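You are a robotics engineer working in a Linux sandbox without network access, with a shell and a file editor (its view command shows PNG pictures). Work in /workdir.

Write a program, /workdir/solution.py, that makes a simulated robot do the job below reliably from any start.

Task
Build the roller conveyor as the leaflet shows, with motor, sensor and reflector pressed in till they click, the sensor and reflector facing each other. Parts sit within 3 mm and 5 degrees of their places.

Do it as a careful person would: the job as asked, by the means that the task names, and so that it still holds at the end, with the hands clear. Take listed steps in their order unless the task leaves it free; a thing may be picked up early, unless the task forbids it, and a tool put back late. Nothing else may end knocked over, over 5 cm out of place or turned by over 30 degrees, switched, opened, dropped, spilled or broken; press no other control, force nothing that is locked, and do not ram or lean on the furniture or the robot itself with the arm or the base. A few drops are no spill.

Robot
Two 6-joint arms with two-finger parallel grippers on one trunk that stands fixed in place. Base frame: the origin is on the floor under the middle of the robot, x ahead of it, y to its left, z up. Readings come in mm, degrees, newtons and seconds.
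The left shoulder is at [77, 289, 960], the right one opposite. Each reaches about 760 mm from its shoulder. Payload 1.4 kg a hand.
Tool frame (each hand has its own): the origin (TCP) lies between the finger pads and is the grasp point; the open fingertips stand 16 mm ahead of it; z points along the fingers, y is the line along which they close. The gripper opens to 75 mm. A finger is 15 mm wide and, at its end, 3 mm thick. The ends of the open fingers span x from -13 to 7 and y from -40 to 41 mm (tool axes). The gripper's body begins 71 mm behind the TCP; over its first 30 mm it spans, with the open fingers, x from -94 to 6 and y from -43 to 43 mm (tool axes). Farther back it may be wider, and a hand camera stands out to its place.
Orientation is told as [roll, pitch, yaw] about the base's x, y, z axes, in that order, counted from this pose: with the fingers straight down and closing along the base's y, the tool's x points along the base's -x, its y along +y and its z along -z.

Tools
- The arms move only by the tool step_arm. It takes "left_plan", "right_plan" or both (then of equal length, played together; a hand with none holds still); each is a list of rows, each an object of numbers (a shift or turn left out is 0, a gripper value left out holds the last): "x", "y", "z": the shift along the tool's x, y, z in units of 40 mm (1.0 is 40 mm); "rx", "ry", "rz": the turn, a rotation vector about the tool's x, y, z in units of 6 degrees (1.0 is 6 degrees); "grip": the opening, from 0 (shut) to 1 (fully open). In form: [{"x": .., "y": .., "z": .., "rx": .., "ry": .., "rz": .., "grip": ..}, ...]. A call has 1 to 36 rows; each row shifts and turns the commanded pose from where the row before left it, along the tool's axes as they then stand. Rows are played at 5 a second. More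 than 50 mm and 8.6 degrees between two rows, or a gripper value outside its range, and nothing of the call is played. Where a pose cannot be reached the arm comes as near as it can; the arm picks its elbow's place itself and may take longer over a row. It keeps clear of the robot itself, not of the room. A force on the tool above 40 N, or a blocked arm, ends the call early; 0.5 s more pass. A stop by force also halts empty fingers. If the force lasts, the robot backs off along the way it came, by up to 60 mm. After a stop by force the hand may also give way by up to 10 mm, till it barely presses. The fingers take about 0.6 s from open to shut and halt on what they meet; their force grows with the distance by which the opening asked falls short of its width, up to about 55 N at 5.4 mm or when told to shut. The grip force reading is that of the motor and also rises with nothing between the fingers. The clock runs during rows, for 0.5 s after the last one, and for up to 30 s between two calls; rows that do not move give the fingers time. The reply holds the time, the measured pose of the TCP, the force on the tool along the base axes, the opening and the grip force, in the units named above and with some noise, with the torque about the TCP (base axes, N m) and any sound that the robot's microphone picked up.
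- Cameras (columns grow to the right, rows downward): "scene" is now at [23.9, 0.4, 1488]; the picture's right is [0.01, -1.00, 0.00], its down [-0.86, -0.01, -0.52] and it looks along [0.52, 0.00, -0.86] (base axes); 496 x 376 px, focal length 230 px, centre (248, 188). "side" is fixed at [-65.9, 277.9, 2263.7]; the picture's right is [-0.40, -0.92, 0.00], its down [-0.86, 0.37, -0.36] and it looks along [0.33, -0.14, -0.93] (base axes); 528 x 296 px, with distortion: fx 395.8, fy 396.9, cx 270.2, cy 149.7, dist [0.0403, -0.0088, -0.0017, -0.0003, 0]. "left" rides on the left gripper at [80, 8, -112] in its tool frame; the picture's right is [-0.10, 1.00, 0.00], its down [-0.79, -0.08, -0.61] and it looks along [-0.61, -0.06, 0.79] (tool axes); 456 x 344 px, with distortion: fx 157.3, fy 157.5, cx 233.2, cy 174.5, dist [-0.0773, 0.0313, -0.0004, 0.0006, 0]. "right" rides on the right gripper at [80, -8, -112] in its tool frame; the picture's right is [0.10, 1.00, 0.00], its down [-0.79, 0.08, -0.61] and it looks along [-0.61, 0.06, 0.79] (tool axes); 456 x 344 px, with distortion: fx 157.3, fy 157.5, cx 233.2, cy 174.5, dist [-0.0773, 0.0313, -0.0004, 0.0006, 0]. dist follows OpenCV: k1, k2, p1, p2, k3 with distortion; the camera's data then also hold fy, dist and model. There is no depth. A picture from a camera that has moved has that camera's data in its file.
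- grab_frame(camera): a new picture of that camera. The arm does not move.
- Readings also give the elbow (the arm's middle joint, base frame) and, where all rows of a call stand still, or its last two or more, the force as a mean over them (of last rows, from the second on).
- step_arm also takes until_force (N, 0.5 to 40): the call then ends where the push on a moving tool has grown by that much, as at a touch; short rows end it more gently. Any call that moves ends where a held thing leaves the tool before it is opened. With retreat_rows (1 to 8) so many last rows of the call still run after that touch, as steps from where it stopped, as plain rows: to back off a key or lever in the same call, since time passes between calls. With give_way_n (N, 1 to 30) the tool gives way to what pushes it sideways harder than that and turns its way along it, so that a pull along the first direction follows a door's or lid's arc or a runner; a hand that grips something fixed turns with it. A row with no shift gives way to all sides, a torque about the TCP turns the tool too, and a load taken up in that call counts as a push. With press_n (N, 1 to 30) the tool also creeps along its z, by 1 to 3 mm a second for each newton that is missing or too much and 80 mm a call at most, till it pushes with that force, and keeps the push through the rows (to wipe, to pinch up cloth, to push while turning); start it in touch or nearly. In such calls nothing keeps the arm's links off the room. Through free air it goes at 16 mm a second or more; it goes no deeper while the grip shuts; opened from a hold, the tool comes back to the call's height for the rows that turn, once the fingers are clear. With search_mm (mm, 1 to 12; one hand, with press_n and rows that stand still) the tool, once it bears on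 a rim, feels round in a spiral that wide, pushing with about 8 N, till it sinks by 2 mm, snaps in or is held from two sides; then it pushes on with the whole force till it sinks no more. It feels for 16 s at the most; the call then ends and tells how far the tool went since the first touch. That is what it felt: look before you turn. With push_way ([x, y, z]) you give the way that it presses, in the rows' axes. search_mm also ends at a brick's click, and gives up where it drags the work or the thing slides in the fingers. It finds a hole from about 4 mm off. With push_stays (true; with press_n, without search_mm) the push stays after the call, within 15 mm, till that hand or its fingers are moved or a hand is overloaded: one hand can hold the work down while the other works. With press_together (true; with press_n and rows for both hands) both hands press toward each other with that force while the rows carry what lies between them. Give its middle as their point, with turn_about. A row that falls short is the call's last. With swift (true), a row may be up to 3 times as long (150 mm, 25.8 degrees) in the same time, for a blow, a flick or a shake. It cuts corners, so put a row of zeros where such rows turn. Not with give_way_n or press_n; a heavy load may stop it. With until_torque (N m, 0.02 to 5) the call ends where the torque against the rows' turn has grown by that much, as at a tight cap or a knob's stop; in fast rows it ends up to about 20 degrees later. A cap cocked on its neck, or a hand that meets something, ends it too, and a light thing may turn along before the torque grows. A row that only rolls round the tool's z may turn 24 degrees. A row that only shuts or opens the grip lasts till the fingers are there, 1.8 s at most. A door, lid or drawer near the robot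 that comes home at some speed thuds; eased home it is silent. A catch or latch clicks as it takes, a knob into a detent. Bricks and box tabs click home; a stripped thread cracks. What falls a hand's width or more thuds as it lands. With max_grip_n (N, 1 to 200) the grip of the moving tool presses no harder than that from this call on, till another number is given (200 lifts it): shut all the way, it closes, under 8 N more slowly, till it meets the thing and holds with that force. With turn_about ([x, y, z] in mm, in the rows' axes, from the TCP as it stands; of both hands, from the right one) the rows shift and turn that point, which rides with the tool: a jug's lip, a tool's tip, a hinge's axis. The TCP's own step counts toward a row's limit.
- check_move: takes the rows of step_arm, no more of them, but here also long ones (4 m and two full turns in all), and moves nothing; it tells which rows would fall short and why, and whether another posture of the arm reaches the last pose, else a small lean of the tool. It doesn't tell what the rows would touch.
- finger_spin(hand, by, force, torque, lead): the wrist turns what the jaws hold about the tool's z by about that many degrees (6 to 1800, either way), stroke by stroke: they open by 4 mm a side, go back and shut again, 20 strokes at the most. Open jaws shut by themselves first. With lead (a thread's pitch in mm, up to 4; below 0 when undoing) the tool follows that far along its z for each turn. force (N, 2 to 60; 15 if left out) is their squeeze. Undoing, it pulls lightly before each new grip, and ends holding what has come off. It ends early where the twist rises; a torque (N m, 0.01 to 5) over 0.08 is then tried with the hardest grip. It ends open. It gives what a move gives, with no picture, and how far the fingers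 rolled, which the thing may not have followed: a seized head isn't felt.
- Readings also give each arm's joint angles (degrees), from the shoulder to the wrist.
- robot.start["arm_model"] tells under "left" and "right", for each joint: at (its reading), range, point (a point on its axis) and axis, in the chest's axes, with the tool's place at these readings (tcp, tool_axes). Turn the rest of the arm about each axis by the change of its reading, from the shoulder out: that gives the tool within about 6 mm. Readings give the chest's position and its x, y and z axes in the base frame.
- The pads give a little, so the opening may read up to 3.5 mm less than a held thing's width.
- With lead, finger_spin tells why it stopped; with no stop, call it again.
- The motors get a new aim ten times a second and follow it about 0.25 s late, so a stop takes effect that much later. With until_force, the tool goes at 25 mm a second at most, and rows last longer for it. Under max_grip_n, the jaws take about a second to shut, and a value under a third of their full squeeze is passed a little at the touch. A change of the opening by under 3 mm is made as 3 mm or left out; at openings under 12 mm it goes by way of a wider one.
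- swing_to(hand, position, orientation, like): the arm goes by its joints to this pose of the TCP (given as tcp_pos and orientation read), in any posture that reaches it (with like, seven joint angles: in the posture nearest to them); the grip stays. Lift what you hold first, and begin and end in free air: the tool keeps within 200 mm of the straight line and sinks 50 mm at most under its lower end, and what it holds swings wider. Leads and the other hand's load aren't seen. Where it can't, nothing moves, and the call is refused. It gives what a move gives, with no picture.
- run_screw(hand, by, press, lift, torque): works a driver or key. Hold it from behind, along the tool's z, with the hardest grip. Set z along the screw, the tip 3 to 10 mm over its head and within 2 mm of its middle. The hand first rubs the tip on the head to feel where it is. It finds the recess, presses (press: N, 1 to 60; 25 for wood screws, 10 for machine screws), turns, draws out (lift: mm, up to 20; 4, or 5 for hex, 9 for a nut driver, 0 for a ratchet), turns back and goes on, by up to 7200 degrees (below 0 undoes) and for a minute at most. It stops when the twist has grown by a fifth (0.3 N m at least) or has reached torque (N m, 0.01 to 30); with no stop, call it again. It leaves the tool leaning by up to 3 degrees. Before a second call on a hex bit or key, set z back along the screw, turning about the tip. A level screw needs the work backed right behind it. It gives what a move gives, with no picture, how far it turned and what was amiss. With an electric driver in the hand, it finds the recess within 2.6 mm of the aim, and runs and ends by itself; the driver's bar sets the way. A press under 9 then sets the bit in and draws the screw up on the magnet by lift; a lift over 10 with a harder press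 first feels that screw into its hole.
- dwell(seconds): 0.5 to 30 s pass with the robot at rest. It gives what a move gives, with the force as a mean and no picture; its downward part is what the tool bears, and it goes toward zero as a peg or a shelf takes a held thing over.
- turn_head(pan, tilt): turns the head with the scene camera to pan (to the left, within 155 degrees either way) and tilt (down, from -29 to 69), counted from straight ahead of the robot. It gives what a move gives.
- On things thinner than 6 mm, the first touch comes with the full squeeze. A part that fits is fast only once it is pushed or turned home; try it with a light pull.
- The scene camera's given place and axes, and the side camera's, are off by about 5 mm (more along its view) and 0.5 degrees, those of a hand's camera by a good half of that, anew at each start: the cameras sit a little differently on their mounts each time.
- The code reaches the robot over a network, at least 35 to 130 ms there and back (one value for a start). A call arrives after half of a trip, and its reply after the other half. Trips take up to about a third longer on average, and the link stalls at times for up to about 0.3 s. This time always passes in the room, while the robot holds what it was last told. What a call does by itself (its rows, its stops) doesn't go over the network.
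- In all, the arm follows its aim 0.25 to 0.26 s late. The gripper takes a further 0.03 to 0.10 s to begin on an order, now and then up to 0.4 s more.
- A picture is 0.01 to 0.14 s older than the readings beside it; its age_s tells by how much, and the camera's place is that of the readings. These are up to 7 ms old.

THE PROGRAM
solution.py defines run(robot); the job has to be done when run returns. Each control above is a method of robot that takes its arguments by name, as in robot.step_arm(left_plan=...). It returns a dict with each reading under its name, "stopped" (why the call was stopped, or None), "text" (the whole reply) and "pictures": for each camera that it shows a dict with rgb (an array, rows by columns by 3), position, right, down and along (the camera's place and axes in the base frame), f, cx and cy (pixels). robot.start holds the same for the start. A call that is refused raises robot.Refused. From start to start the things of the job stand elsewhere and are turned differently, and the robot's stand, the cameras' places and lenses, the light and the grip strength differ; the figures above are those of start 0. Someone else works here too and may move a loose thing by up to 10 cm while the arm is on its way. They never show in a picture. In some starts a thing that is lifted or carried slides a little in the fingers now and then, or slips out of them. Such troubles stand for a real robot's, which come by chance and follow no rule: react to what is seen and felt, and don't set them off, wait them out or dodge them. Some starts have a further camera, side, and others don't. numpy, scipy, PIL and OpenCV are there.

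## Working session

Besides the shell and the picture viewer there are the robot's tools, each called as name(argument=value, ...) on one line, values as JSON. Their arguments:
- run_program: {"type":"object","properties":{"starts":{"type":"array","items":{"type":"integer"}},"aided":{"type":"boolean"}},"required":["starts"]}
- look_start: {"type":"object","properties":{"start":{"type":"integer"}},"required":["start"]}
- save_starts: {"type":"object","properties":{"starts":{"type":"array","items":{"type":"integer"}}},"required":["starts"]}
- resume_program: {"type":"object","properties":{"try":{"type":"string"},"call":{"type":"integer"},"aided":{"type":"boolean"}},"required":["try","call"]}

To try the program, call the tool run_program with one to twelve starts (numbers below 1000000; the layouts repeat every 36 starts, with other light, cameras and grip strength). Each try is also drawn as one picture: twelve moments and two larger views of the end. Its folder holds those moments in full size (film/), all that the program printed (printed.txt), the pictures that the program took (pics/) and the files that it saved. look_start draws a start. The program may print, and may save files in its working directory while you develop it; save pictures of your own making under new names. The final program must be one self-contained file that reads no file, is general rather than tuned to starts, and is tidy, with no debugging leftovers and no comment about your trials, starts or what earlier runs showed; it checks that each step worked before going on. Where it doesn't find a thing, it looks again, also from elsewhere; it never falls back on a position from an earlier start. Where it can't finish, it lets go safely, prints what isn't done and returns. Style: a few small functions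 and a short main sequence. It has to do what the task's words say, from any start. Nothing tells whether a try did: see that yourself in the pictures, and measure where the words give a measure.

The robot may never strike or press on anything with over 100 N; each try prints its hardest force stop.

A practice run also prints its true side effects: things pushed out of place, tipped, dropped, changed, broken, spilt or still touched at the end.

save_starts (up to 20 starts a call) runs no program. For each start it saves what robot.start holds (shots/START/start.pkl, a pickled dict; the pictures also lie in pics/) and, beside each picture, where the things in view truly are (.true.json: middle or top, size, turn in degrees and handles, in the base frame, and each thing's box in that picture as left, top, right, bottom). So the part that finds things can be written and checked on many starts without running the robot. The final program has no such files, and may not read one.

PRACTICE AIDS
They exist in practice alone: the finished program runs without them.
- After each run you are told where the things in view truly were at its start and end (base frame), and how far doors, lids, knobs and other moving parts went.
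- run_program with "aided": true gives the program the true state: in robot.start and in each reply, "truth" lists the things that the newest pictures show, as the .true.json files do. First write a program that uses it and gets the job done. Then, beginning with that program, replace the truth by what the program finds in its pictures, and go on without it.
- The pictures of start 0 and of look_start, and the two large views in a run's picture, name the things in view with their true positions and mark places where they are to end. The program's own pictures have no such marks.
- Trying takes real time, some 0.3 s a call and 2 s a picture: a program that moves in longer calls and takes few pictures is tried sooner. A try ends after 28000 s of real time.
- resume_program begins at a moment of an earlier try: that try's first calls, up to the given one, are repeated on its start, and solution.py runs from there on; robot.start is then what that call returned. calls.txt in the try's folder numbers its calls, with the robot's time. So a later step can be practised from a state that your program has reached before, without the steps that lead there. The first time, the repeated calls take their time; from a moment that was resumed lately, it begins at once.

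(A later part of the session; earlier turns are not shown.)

```bash
cd /workdir; ls; wc -l src/*.py
```

```text
dev
pics
runs
shots
solution.py
src
start0
view
    68 src/p1_base.py
   174 src/p2_arm.py
   257 src/p3_shapes.py
   184 src/p4_plan.py
   141 src/p5_vision.py
   292 src/p6_hand.py
   216 src/p7_find.py
   178 src/p8_cell.py
   496 src/p9_work.py
  2006 total
```

```bash
cd /workdir; cat src/p1_base.py src/p2_arm.py src/p3_shapes.py
```

```text
"""Build the roller conveyor of the leaflet with two arms and their hand cameras."""
import contextlib
import copy
import itertools
import re
from collections import namedtuple

import cv2
import numpy as np
from numpy.linalg import inv, norm

cv2.setNumThreads(1)

TABLE = 740.0
DOWN = np.diag([-1.0, 1.0, -1.0, 1.0])     # tool axes with the fingers straight down


class Trouble(Exception):
    """A step did not work."""


# ---------------------------------------------------------------- poses (4 x 4, mm and degrees)

def shift(x=0.0, y=0.0, z=0.0):
    x, y, z = np.broadcast_arrays(x, y, z)
    T = np.tile(np.eye(4), x.shape + (1, 1))
    T[..., :3, 3] = np.stack([x, y, z], -1)
    return T


def turn(axis, degrees):
    a = np.radians(degrees)
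    i, j = ('xyz'.index(axis) + 1) % 3, ('xyz'.index(axis) + 2) % 3
    T = np.tile(np.eye(4), np.shape(a) + (1, 1))
    T[..., i, i] = T[..., j, j] = np.cos(a)
    T[..., j, i], T[..., i, j] = np.sin(a), -np.sin(a)
    return T


def flat(x, y, z, yaw):
    return shift(x, y, z) @ turn('z', yaw)


def twist(v):
    """The pose of a small motion: shift in mm, rotation vector in radians."""
    T = shift(*v[:3])
    T[:3, :3] = cv2.Rodrigues(np.array(v[3:], float))[0]
    return T


def untwist(T):
    return np.r_[T[:3, 3], cv2.Rodrigues(np.ascontiguousarray(T[:3, :3]))[0].ravel()]


def apply(T, points):
    return points @ np.swapaxes(T[..., :3, :3], -1, -2) + T[..., None, :3, 3]


def yaw_of(T):
    return np.degrees(np.arctan2(T[..., 1, 0], T[..., 0, 0]))


def gap(A, B):
    """How far apart two poses are, in mm and in degrees."""
    d = untwist(inv(A) @ B)
    return norm(d[:3]), np.degrees(norm(d[3:]))


# ---------------------------------------------------------------- the arms

class Chain:
    """Kinematics of one arm. Joints count alike for both arms, from the upright reference posture."""

    REFERENCE = np.array([0, 0, 90, 90, 90, 0.0])
    USED = [0, 1, 3, 4, 5, 6]

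    def __init__(self, start, side):
        model = start['arm_model'][side]
        points, axes = (np.array(model[k], float)[self.USED] for k in ('point', 'axis'))
        points += start['chest position']
        tcp = np.add(model['tcp'], start['chest position'])
        for i, angle in enumerate(self.REFERENCE - np.array(model['at'])[self.USED]):
            R = cv2.Rodrigues(axes[i] * np.radians(angle))[0]
            tcp = R @ (tcp - points[i]) + points[i]
            points[i + 1:] = (points[i + 1:] - points[i]) @ R.T + points[i]
            axes[i + 1:] = axes[i + 1:] @ R.T
        self.sign = np.sign(axes.sum(1))
        self.base = np.r_[points[0, :2], points[1, 2]]
        self.place = shift(*self.base)
        wrist = np.r_[points[3, :2], points[4, 2]]
        self.links = np.diff([self.base, points[1], points[2], points[3], wrist, tcp], axis=0) * [1, 0, 1]
        self.low, self.high = np.sort(self.joints(np.array(model['range']).T), axis=0)
        self.low[2] = -71      # the elbow is almost straight there

    def joints(self, reading):
        return (np.array(reading)[..., self.USED] - self.REFERENCE) * self.sign

    def frames(self, q):
        """The frames of the six joints and of the tool."""
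        q = np.asarray(q, float)
        T, out = self.place, []
        for i, (axis, link) in enumerate(zip('zyyyxz', [np.zeros(3), *self.links[:4], np.zeros(3)])):
            T = T @ shift(*link) @ turn(axis, q[..., i])
            out.append(T)
        return np.stack(out + [T @ shift(*self.links[4]) @ DOWN], -3)

    def pose(self, q):
        return self.frames(q)[..., 6, :, :]

    def solve(self, T):
        """Joint angles for tool poses, NaN where the arm is too short."""
        W = inv(self.place) @ T @ DOWN @ shift(*-self.links[4])
        x, y, z = np.moveaxis(W[..., :3, 3], -1, 0)
        heading = np.arctan2(y, x)
        M = turn('z', -np.degrees(heading)) @ W
        pitch = np.arctan2(M[..., 0, 2], M[..., 2, 2])
        r = np.hypot(x, y) - self.links[0, 0] - self.links[3, 2] * np.sin(pitch)
        z = z - self.links[3, 2] * np.cos(pitch)
        a, b = norm(self.links[1]), norm(self.links[2])
        with np.errstate(invalid='ignore'):
            bend = np.arccos((r * r + z * z - a * a - b * b) / (2 * a * b))
        shoulder = np.arctan2(r, z) - np.arctan2(b * np.sin(bend), a + b * np.cos(bend))
        elbow = bend - np.arctan2(self.links[2, 0], self.links[2, 2])
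        return np.degrees(np.stack([heading, shoulder, elbow, pitch - shoulder - elbow,
                                    -np.arcsin(np.clip(M[..., 1, 2], -1, 1)),
                                    np.arctan2(M[..., 1, 0], M[..., 1, 1])], -1))

    def levers(self, q, point):
        """Rows of [motion of the point in mm, axis] for a radian of each joint."""
        F = self.frames(q)[..., :6, :, :]
        axes = np.stack([F[..., i, :3, k] for i, k in enumerate([2, 1, 1, 1, 0, 2])], -2)
        return np.concatenate([np.cross(axes, np.asarray(point)[..., None, :] - F[..., :3, 3]), axes], -1)


STIFFNESS = np.array([80, 80, 80, 10, 10, 10]) * 1000.0      # N mm per radian
PLAY = np.array([0.17, 0, 0, 0, 0, 0])                       # degrees that a motor turns either way before its link follows


def paced(path, top=8.0):
    """Joint vectors along a path, one a row, that gather speed and lose it gently."""
    path = np.array(path)
    way = np.r_[0, np.cumsum(np.abs(np.diff(path, axis=0) * [1, 1, 1, 1.3, 1.3, 0.9]).max(1) + 1e-9)]
    steps = [0.5]
    while 2 * sum(steps) < way[-1]:
        steps.append(min(steps[-1] + 1.3, top))
    marks = np.cumsum(steps + steps[::-1] if way[-1] > 0.6 else [1])
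    return list(np.array([np.interp(marks * way[-1] / marks[-1], way, joint) for joint in path.T]).T)


class Drive:
    """Moves one arm's joints, as they are read. Friction makes each joint trail its aim by a band."""

    def __init__(self, robot, side):
        self.robot, self.side = robot, side
        self.model = Chain(robot.start, side)
        self.q = self.reading = self.aim = self.model.joints(robot.start[side + '_joint angles'])
        self.read(robot.start)
        self.bias = np.zeros(6)      # the middle of the band, from the reading
        self.clicked = False
        self.lost = False            # after a stop the aim is known only roughly

    def read(self, reply):
        roll, pitch, yaw = reply[self.side + '_orientation']
        T = shift(*reply[self.side + '_tcp_pos']) @ turn('z', yaw) @ turn('y', pitch) @ turn('x', roll) @ DOWN
        rough, fine = self.model.joints(reply[self.side + '_joint angles']), self.model.solve(T)
        self.accept(fine if np.abs(fine - rough).max() < 0.3 else rough)
        self.width = reply[self.side + '_grip_width']

    def accept(self, reading):
        self.reading, self.q = reading, np.clip(self.q, reading - PLAY, reading + PLAY)

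    @property
    def band(self):
        reach = norm(self.model.frames(self.q)[3, :2, 3] - self.model.base[:2])
        return np.array([0.47, np.interp(reach, (270, 490), (0.95, 1.5)), 0.7, 0.62, 0.6, 0.5])

    def grip(self, opening):
        self.play([self.aim] * 2, opening)

    def relax(self):
        """Stop pushing."""
        self.play(np.linspace(self.aim, self.q + self.bias, 3)[1:])

    def bend(self, force, point):
        """How far the joints' springs bend when a point that rides with the tool pushes with this force."""
        return np.degrees(self.model.levers(self.q, apply(self.model.pose(self.q), point[None])[0])[:, :3] @ force / STIFFNESS)

    def push(self, *bends):
        """Press on what the tool touches, by aiming each joint beyond its place."""
        aims = self.q + self.bias + bends + np.clip(3 * np.array(bends), -self.band, self.band)
        self.play([*np.linspace(self.aim, aims[0], 5)[1:], *aims, aims[-1]])

    def swing(self, q):
        """Go to these joints through free air; afterwards the aim is known exactly."""
        T = self.model.pose(q) @ DOWN
        angles = np.degrees([np.arctan2(T[2, 1], T[2, 2]), -np.arcsin(T[2, 0]), np.arctan2(T[1, 0], T[0, 0])])
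        like = np.insert(q * self.model.sign + Chain.REFERENCE, 2, 0).tolist()
        with contextlib.suppress(self.robot.Refused):
            self.read(self.robot.swing_to(hand=self.side, position=T[:3, 3].tolist(), orientation=angles.tolist(), like=like))
            self.aim, self.bias, self.lost = q, np.zeros(6), False

    def play(self, aims, opening=None):
        """Send the aim through these joint vectors, one row each or more where a step is too long."""
        rows, last = [], self.aim
        for aim in np.clip(aims, self.model.low + 1, self.model.high - 1):
            poses = self.model.pose(np.linspace(last, aim, 9))
            mm, degrees = 8 * np.max([gap(A, B) for A, B in zip(poses, poses[1:])], 0)
            count = int(max(mm / 45, degrees / 8, np.abs(aim - last).max() / 9)) + 1
            rows += list(np.linspace(last, aim, count + 1)[1:])
            last = aim
        for first in range(0, len(rows), 36):
            part = np.array([self.aim] + rows[first:first + 36])
            poses = self.model.pose(part)
            steps = [untwist(T) / np.repeat([40, np.radians(6)], 3) for T in inv(poses[:-1]) @ poses[1:]]
            plan = [dict(zip(('x', 'y', 'z', 'rx', 'ry', 'rz'), s.tolist())) for s in steps]
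            if opening is not None:
                plan[0]['grip'] = float(opening) / 75
            reply = self.robot.step_arm(**{self.side + '_plan': plan})
            self.read(reply)
            self.aim = part[-1]
            self.clicked |= bool(re.search('heard:.*(snap|click)', reply['text']))
            trace(self, part, reply)  #dbg
            if reply['stopped']:
                self.aim, self.bias, self.lost = self.reading, np.zeros(6), True
            elif 'out of reach' in reply['text']:
                self.lost = True
                self.swing(self.q + max(0, -62 - self.q[2]) * np.array([0, -0.5, 1, -0.5, 0, 0]))
            if reply['stopped'] or 'out of reach' in reply['text']:
                raise Trouble(f'the {self.side} arm was held up')

    def follow(self, path, opening=None, bend=None):
        """Lead the joints along a path, each aim ahead of its joint by the band. In free air, learn where that lies."""
        band, before, last, lead, aims = self.band, self.q, self.q, np.zeros(6), []
        for q in path:
            goes = np.abs(q - last) > [0.03, 0.04, 0.04, 0.06, 0.06, 0.08]
            lead, last = np.where(goes, np.sign(q - last) * band, lead), np.where(goes, q, last)
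            aims.append(last + lead + self.bias + (0 if bend is None else bend))
        self.play(aims + aims[-1:], opening)
        if bend is None:
            ahead = self.aim - self.q
            went = ((self.q - before) * lead > 0) & (np.abs(self.q - before) > 0.1) & (np.abs(lead) >= band)
            self.bias = np.clip(self.bias + 0.4 * went * (ahead - lead - self.bias), ahead - 1.4 * band, ahead + 1.4 * band)
# ---------------------------------------------------------------- shapes of the things

class Solid:
    """A convex polygon drawn out along an axis."""

    def __init__(self, colour, polygon, low, high, axis=2, smooth=False):
        polygon = np.array(polygon, np.float32)
        polygon = polygon if cv2.contourArea(polygon, True) > 0 else polygon[::-1]
        e = np.eye(3)[axis]
        ring = polygon @ np.eye(3)[[(axis + 1) % 3, (axis + 2) % 3]]
        A, B = ring + low * e, ring + high * e
        N = np.cross(np.roll(ring, -1, 0) - ring, e)
        N /= norm(N, axis=1)[:, None]
        self.colour, self.corners, self.axis = colour, np.r_[A, B], e
        self.planes = np.r_[np.c_[N, (N * A).sum(1)], [np.r_[e, high], np.r_[-e, -low]]]
        self.edges = []      # two ends, the normals of the two faces, whether it shows only as an outline
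        for i in range(len(N)):
            self.edges += [(A[i - 1], A[i], N[i - 1], -e, False), (B[i - 1], B[i], N[i - 1], e, False),
                           (A[i], B[i], N[i - 1], N[i], smooth)]

    def holds(self, points, slack=0.0):
        return (points @ self.planes[:, :3].T - self.planes[:, 3]).max(1) < slack

    def patches(self, step):
        """Rows of [point, normal, area] spread over the faces."""
        for plane in self.planes:
            n = plane[:3]
            u = np.roll(self.axis, 1) if abs(n @ self.axis) > 0.5 else self.axis
            axes = np.array([u, np.cross(n, u)])
            face = self.corners[np.abs(self.corners @ n - plane[3]) < 1e-3] @ axes.T
            size = np.ptp(face, axis=0)
            counts = np.ceil(size / step).astype(int)
            cells = (np.array(list(np.ndindex(*counts))) + 0.5) * size / counts + face.min(0)
            for point in cells @ axes + n * plane[3]:
                if self.holds(point[None], 1e-3)[0]:
                    yield np.r_[point, n, (size / counts).prod()]


def box(colour, x, y, z):
    """Each extent is a pair of bounds or a half width."""
    (x0, x1), (y0, y1) = [(-v, v) if np.isscalar(v) else v for v in (x, y)]
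    return Solid(colour, [(x0, y0), (x1, y0), (x1, y1), (x0, y1)], *z)


def circle(a, b, radius, count):
    t = np.arange(count) * 2 * np.pi / count
    return np.c_[np.cos(t), np.sin(t)] * radius * (1 + (np.pi / count) ** 2 / 4) + (a, b)


def rod(colour, a, b, radius, low, high, axis=2, count=8):
    return Solid(colour, circle(a, b, radius, count), low, high, axis, smooth=True)


def socket(colour, x, y, outer, wall, z):
    (x0, x1), (y0, y1) = (x - outer[0], x + outer[0]), (y - outer[1], y + outer[1])
    return ([box(colour, (x0, x1), span, z) for span in ((y0, y0 + wall), (y1 - wall, y1))]
            + [box(colour, span, (y0 + wall, y1 - wall), z) for span in ((x0, x0 + wall), (x1 - wall, x1))])


def hole(x, y, z, radius):
    """The edges round a hole in a level face."""
    points, up = np.c_[circle(x, y, radius, 10), np.full(10, z)], np.array([0, 0, 1.0])
    return [(points[i - 1], points[i], up, up, False) for i in range(10)]


class Shape:
    """Points along the edges and on the faces of some solids, to be compared with pictures."""

    def __init__(self, solids, marks=(), step=5.0):
        self.solids = solids
        self.corners = np.concatenate([s.corners for s in solids])
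        self.middle = (self.corners.min(0) + self.corners.max(0)) / 2
        self.radius = norm(self.corners - self.middle, axis=1).max()
        rows = []
        for a, b, n1, n2, smooth in [e for s in solids for e in s.edges] + list(marks):
            length = norm(b - a)
            count = max(1, round(length / step))
            rows += [np.r_[a + (b - a) * (k + 0.5) / count, (b - a) / length, n1, n2, smooth, length / count]
                     for k in range(count)]
        rows = np.array(rows)
        P, t, n1, n2 = (rows[:, i:i + 3] for i in (0, 3, 6, 9))
        bend = (n1 * n2).sum(1)[:, None]
        across = [(m * bend - n) / np.sqrt(np.maximum(1 - bend ** 2, 1e-9)) for m, n in ((n1, n2), (n2, n1))]
        first, second = self.holds(P + 0.05 * (n1 + across[0])), self.holds(P + 0.05 * (n2 + across[1]))
        ahead = self.holds(P + 0.05 * (n1 + n2))
        keep = (~first & ~second & ~ahead) | ((first ^ second) & ahead & (rows[:, 12] == 0))
        self.points, self.tangents, self.normals = P[keep], t[keep], np.stack([n1, n2])[:, keep]
        self.smooth, self.lengths, self.drawn = rows[keep, 12] > 0, rows[keep, 13], bend[keep, 0] > 0.999
        faces = [(row, s.colour) for s in solids for row in s.patches(step if step < 4 else 2 * step)]
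        faces = [(row, colour) for row, colour in faces if not self.holds(row[None, :3] + 0.05 * row[3:6])[0]]
        self.patches, self.colours = np.array([f[0] for f in faces]), np.array([f[1] for f in faces])

    def holds(self, points):
        return np.any([s.holds(points) for s in self.solids], 0)

    def hides(self, eye, points, grow=-0.08):
        """Which points the solids hide from the eye, all in the shape's frame."""
        hidden = np.zeros(len(points), bool)
        for solid in self.solids:
            N, d = solid.planes[:, :3], solid.planes[:, 3:] + grow
            here, there = N @ points.T - d, (N @ eye)[:, None] - d
            t = here / (here - there + 1e-12)
            enter = np.where(here > 0, np.where(there > 0, 2, t), 0).max(0)
            hidden |= enter < np.where((here <= 0) & (there > 0), t, 1).min(0)
        return hidden


def bed_shape():
    solids = [box('slate', 140, 105, (-7.5, 0))]
    solids += [rod('steel', x, y, 2.5, 0, 12.6) for x in (-80, 80) for y in (-61, 61)]
    solids += socket('red', 40, 88, (10.5, 10.5), 3, (0, 12.2)) + socket('blue', 40, -88, (10.5, 10.5), 3, (0, 12.2))
    return Shape(solids + socket('steel', -80, 0, (17.6, 23.7), 2.4, (0, 4.6)))


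def frame_shape():
    cuts = [(-106, 2.4)] + [(x, 3.4) for x in SLOTS] + [(106, 2.4)]
    ends = [-120] + [x + s * w for x, w in cuts for s in (-1, 1)] + [120]
    teeth = [Solid('steel', [(42.7, a), (55.1, a), (58.3, a + 2), (58.3, b - 2), (55.1, b), (42.7, b)], -3, 3, axis=1)
             for a, b in zip(ends[::2], ends[1::2])]
    pins = [rod('steel', x, 0, 2.5, 58.3, 69.7) for x in (-60, 60)]
    return Shape([box('steel', 120, 3, (0, 42.7)), box('steel', 120, (3, 26), (0, 5))] + teeth + pins,
                 hole(-80, 15, 5, 3.6) + hole(80, 15, 5, 3.6))


def roller_shape(colour):
    return Shape([rod(colour, 0, 0, 11, -40.5, 40.5, axis=0, count=16)]
                 + [rod('steel', 0, 0, 2.5, *span, axis=0) for span in ((-52, -40.5), (40.5, 52))], step=4)


def motor_shape():
    return Shape([box('black', 20, 14, (0, 30)), box('steel', 11, 14.1, (8.6, 30.1)),
                  rod('orange', 0, 21, 13, 25, 37, axis=0, count=16)], step=3)


def post_shape(*head):
    return Shape([box('steel', 7, 7, (0, 10)), box('steel', 12, 12, (10, 14)), box('steel', 7, 7, (14, 74)), *head], step=3)


def leaflet_shape():
    face = np.array([(0, 0), (265, 135), (264, 137), (-1, 2)])
    return Shape([Solid('paper', face, -210, 210, axis=1)], step=12)


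def grasps(width, points, pitches, spins=(0, 180), facing=np.eye(4)):
    """Tool poses on a part, with the pads' middle at these (x, z), each with its width and its cost."""
    return [(facing @ shift(x, 0, z) @ turn('z', spin) @ turn('y', pitch) @ DOWN @ shift(z=-PAD), width,
             extra + (min(abs(pitch), 45) / 30) ** 2)
            for x, z, extra in points for spin in spins for pitch in pitches]


def give(leans, skews=(0,), lean_cost=1.0):
    """Leans and skews of the hand which a part follows as the fingers shut, cheapest first, with their cost."""
    return sorted([(lean, skew, lean_cost * (lean / 12) ** 2 + (skew / 12) ** 2 + bool(lean or skew))
                   for lean in leans for skew in skews], key=lambda option: option[2])


def tipped(degrees, half_width):
    """A part's pose on one of its long bottom edges, from which it falls flat, and the cost of that."""
    edge = shift(y=-np.sign(degrees) * half_width)
    return edge @ turn('x', degrees) @ inv(edge), (degrees / 15) ** 2


def lying(axis, *angles):
    """Poses of a post that has fallen over and lies on its collar."""
    return [shift(z=12) @ turn(axis, angle) @ shift(z=-12) for angle in angles]


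class Kind:
    """What all things of one sort share. Parts lie along their x; posts face along it."""

    def __init__(self, name, shape, bulk, grips=(), slack=give([0]), rests=(np.eye(4),), tips=(), half_turn=False):
        self.name, self.shape, self.slack, self.rests, self.half_turn = name, shape, slack, rests, half_turn
        self.tips = [(np.eye(4), 0), *tips]
        self.twins = [np.eye(4)] + [turn('z', 180)] * (not half_turn)      # turns after which it looks much the same
        self.marking = ()                        # the light and the dark colour that tell these apart
        self.bulk = np.array(bulk, float)        # rounded boxes: middle, half size, radius
        self.balls = np.c_[shape.points[::4], np.zeros(len(shape.points[::4]))]
        self.grips, self.widths, self.costs = [np.array(v) for v in zip(*grips)] or [None] * 3


MOUNT_POSE = shift(z=820)
PAD = 8.0                                        # the pads' middle lies this far ahead of the TCP
SLOTS = [-80, -40, 0, 40, 80]
PITCHES = [-50, -42, -34, -26, -18, -9, 0, 12, 24, 34]
ALL_ROUND = range(-180, 180, 9)
LEANS, SKEWS = [0, -10, 10, -20, 20, -30, 30], [0, -15, 15, -30, 30]
STEEP_PITCHES = [-66, -58] + PITCHES + [44]
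POST_BULK = [(0, 0, 37, 7, 7, 37, 0), (0, 0, 12, 12, 12, 2, 0)]

BED = Kind('bed', bed_shape(), [(0, 0, -15, 140, 105, 15, 0), (40, 88, 6, 10.5, 10.5, 6, 0),
                                (40, -88, 6, 10.5, 10.5, 6, 0), (-80, 0, 2, 17.6, 23.7, 2.6, 0)]
           + [(x, y, 6, 0, 0, 6, 2.5) for x in (-80, 80) for y in (-61, 61)],
           [g for y in (-88, 88) for g in grasps(21, [(0, 12, 0)], PITCHES, (0, 90, 180, 270), shift(40, y))],
           rests=[shift(z=11.3)])
LEAFLET = Kind('leaflet', leaflet_shape(), [(100 + z / 4, 0, z + 13, 100 - z / 4, 212, 14, 0) for z in range(0, 260, 27)])
MOUNT = Kind('mount', Shape([box('black', 160, 430, (0, 70))], step=60), [(0, 0, 35, 165, 430, 38, 0)])
CRADLE = Kind('cradle', Shape([box('wood', 115, 35, (0, 9))], step=7), [(0, 0, 6, 115, 35, 6.5, 0)], half_turn=True)
STAND = Kind('stand', Shape([box('wood', 60, 25, (0, 8))]), [(0, 0, 4, 60, 25, 4, 0), (0, 0, 9, 44, 12, 9, 0)],
             half_turn=True)
FRAME = Kind('side frame', frame_shape(),
             [(0, 0, 29.5, 120, 3, 29.5, 0), (0, 14.5, 2.5, 120, 11.5, 2.5, 0)]
             + [(x, 0, 63, 0, 0, 4.5, 2.5) for x in (-60, 60)],
             grasps(6, [(x, 40, (x / 40) ** 2) for x in (0, -20, 20, -55, 55, -95, 95)], PITCHES), give(LEANS, SKEWS))
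RAIL = Kind('guide rail', Shape([box('yellow', 95, 7, (0, 16))], hole(-60, 0, 16, 3) + hole(60, 0, 16, 3)),
            [(0, 0, 8, 95, 7, 8, 0)],
            grasps(14, [(x, z, (x / 30) ** 2 + 2 * (z > 11)) for x in (0, -30, 30, -70, 70) for z in (11, 14)], PITCHES),
            give(LEANS, SKEWS), half_turn=True)
ROLLER, DRIVE_ROLLER = (
    Kind(name, roller_shape(colour), [(0, 0, 0, 34, 0, 0, 11), (0, 0, 0, 50, 0, 0, 2.5)],
         grasps(22, [(x, z, (x / 15) ** 2 + (z / 3) ** 2) for x in (0, -25, 25) for z in (0, 2.5, 4.5)], PITCHES),
         give(LEANS, SKEWS + [-45, 45], 0.5), [shift(z=11)], [tipped(a, 0) for a in (-20, 20)], True)
    for name, colour in (('steel roller', 'steel'), ('drive roller', 'green')))
STOP = Kind('end stop', Shape([box('red', 56, 1.8, (14, 59.8)), box('red', 41.4, 7, (0, 14)),
                               box('black', 30, 5.5, (42, 60))], step=4),
            [(0, 0, 37, 56, 2, 23, 0), (0, 0, 7, 41.5, 7, 7, 0), (0, 0, 51, 30, 5.5, 9, 0)],
            grasps(11, [(x, 50, (x / 15) ** 2) for x in (0, -18, 18)], PITCHES), give(LEANS, SKEWS), half_turn=True)
MOTOR = Kind('motor', motor_shape(), [(0, 0, 15, 20, 14, 15, 0), (31, 0, 21, 3, 8, 8, 4)],
             grasps(28, [(0, 20, 0)], STEEP_PITCHES)
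             + grasps(57, [(0, 0, 1)], ALL_ROUND, facing=flat(8.5, 0, 19, 90))
             + [g for s in (-90, 90) for g in grasps(30, [(0, 3, 0)], STEEP_PITCHES, facing=shift(z=15) @ turn('x', s))],
             give(LEANS[:5], SKEWS), [np.eye(4), shift(z=31.7) @ turn('y', -5.1) @ turn('x', 180)]
             + [shift(z=14) @ turn('x', s) for s in (-90, 90)],
             [tipped(a, 14) for a in (-25, -12, 12, 25)])
SENSOR = Kind('sensor', post_shape(box('blue', 13, 10, (74, 104)), box('paper', (-9.3, 0.5), 2.9, (104, 104.2)),
                                   Solid('paper', [(0.5, -7.7), (11.4, 0), (0.5, 7.7)], 104, 104.2)),
              POST_BULK + [(1, 0, 89, 14, 10, 15, 0)],
              grasps(20, [(0, 88, 0)], STEEP_PITCHES) + grasps(14, [(0, 55, 1)], STEEP_PITCHES[:4], (0, 90, 180, 270))
              + grasps(27, [(0.5, 92, 1)], STEEP_PITCHES, (90, 270)), give([0, -6, 6]),
              [np.eye(4)] + lying('x', -91.3, 91.3) + lying('y', -89.3, 88.5))
REFLECTOR = Kind('reflector', post_shape(box('black', 5, 14, (74, 104)), box('red', (5, 7), 13, (75, 103))),
                 POST_BULK + [(1, 0, 89, 6, 14, 15, 0)],
                 grasps(28, [(0, 88, 0.5)], STEEP_PITCHES) + grasps(14, [(0, 55, 1)], STEEP_PITCHES[:4], (0, 90, 180, 270))
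                 + grasps(12, [(1, 88, 0)], STEEP_PITCHES, (90, 270)), give([0, -6, 6]),
                 [np.eye(4)] + lying('x', -88.3, 88.3) + lying('y', -94.4, 93.2))
LEAFLET.twins, MOTOR.twins = [np.eye(4)], [shift(z=15) @ turn('x', a) @ shift(z=-15) for a in (0, 90, 180, 270)]
MOTOR.marking, SENSOR.marking, REFLECTOR.marking = ('steel', 'black'), ('paper', 'blue'), ('red', 'black')


class Thing:
    def __init__(self, kind, pose):
        self.kind, self.pose = kind, pose
        self.fitted = False
        self.sure = kind in (BED, LEAFLET, MOUNT)      # others have to be seen from near by first
        self.votes = 0.0         # for each of its twins, from close views
        self.failed = []         # grasps that did not work on it
        self.tries = 0           # how often it has been lowered onto its seat

    @property
    def middle(self):
        return apply(self.pose, self.kind.shape.middle[None])[0]

    def spots(self, count=12):
        """Some points spread over the thing."""
        points = self.kind.shape.points
        return apply(self.pose, points[np.linspace(0, len(points) - 1, count).astype(int)])
```

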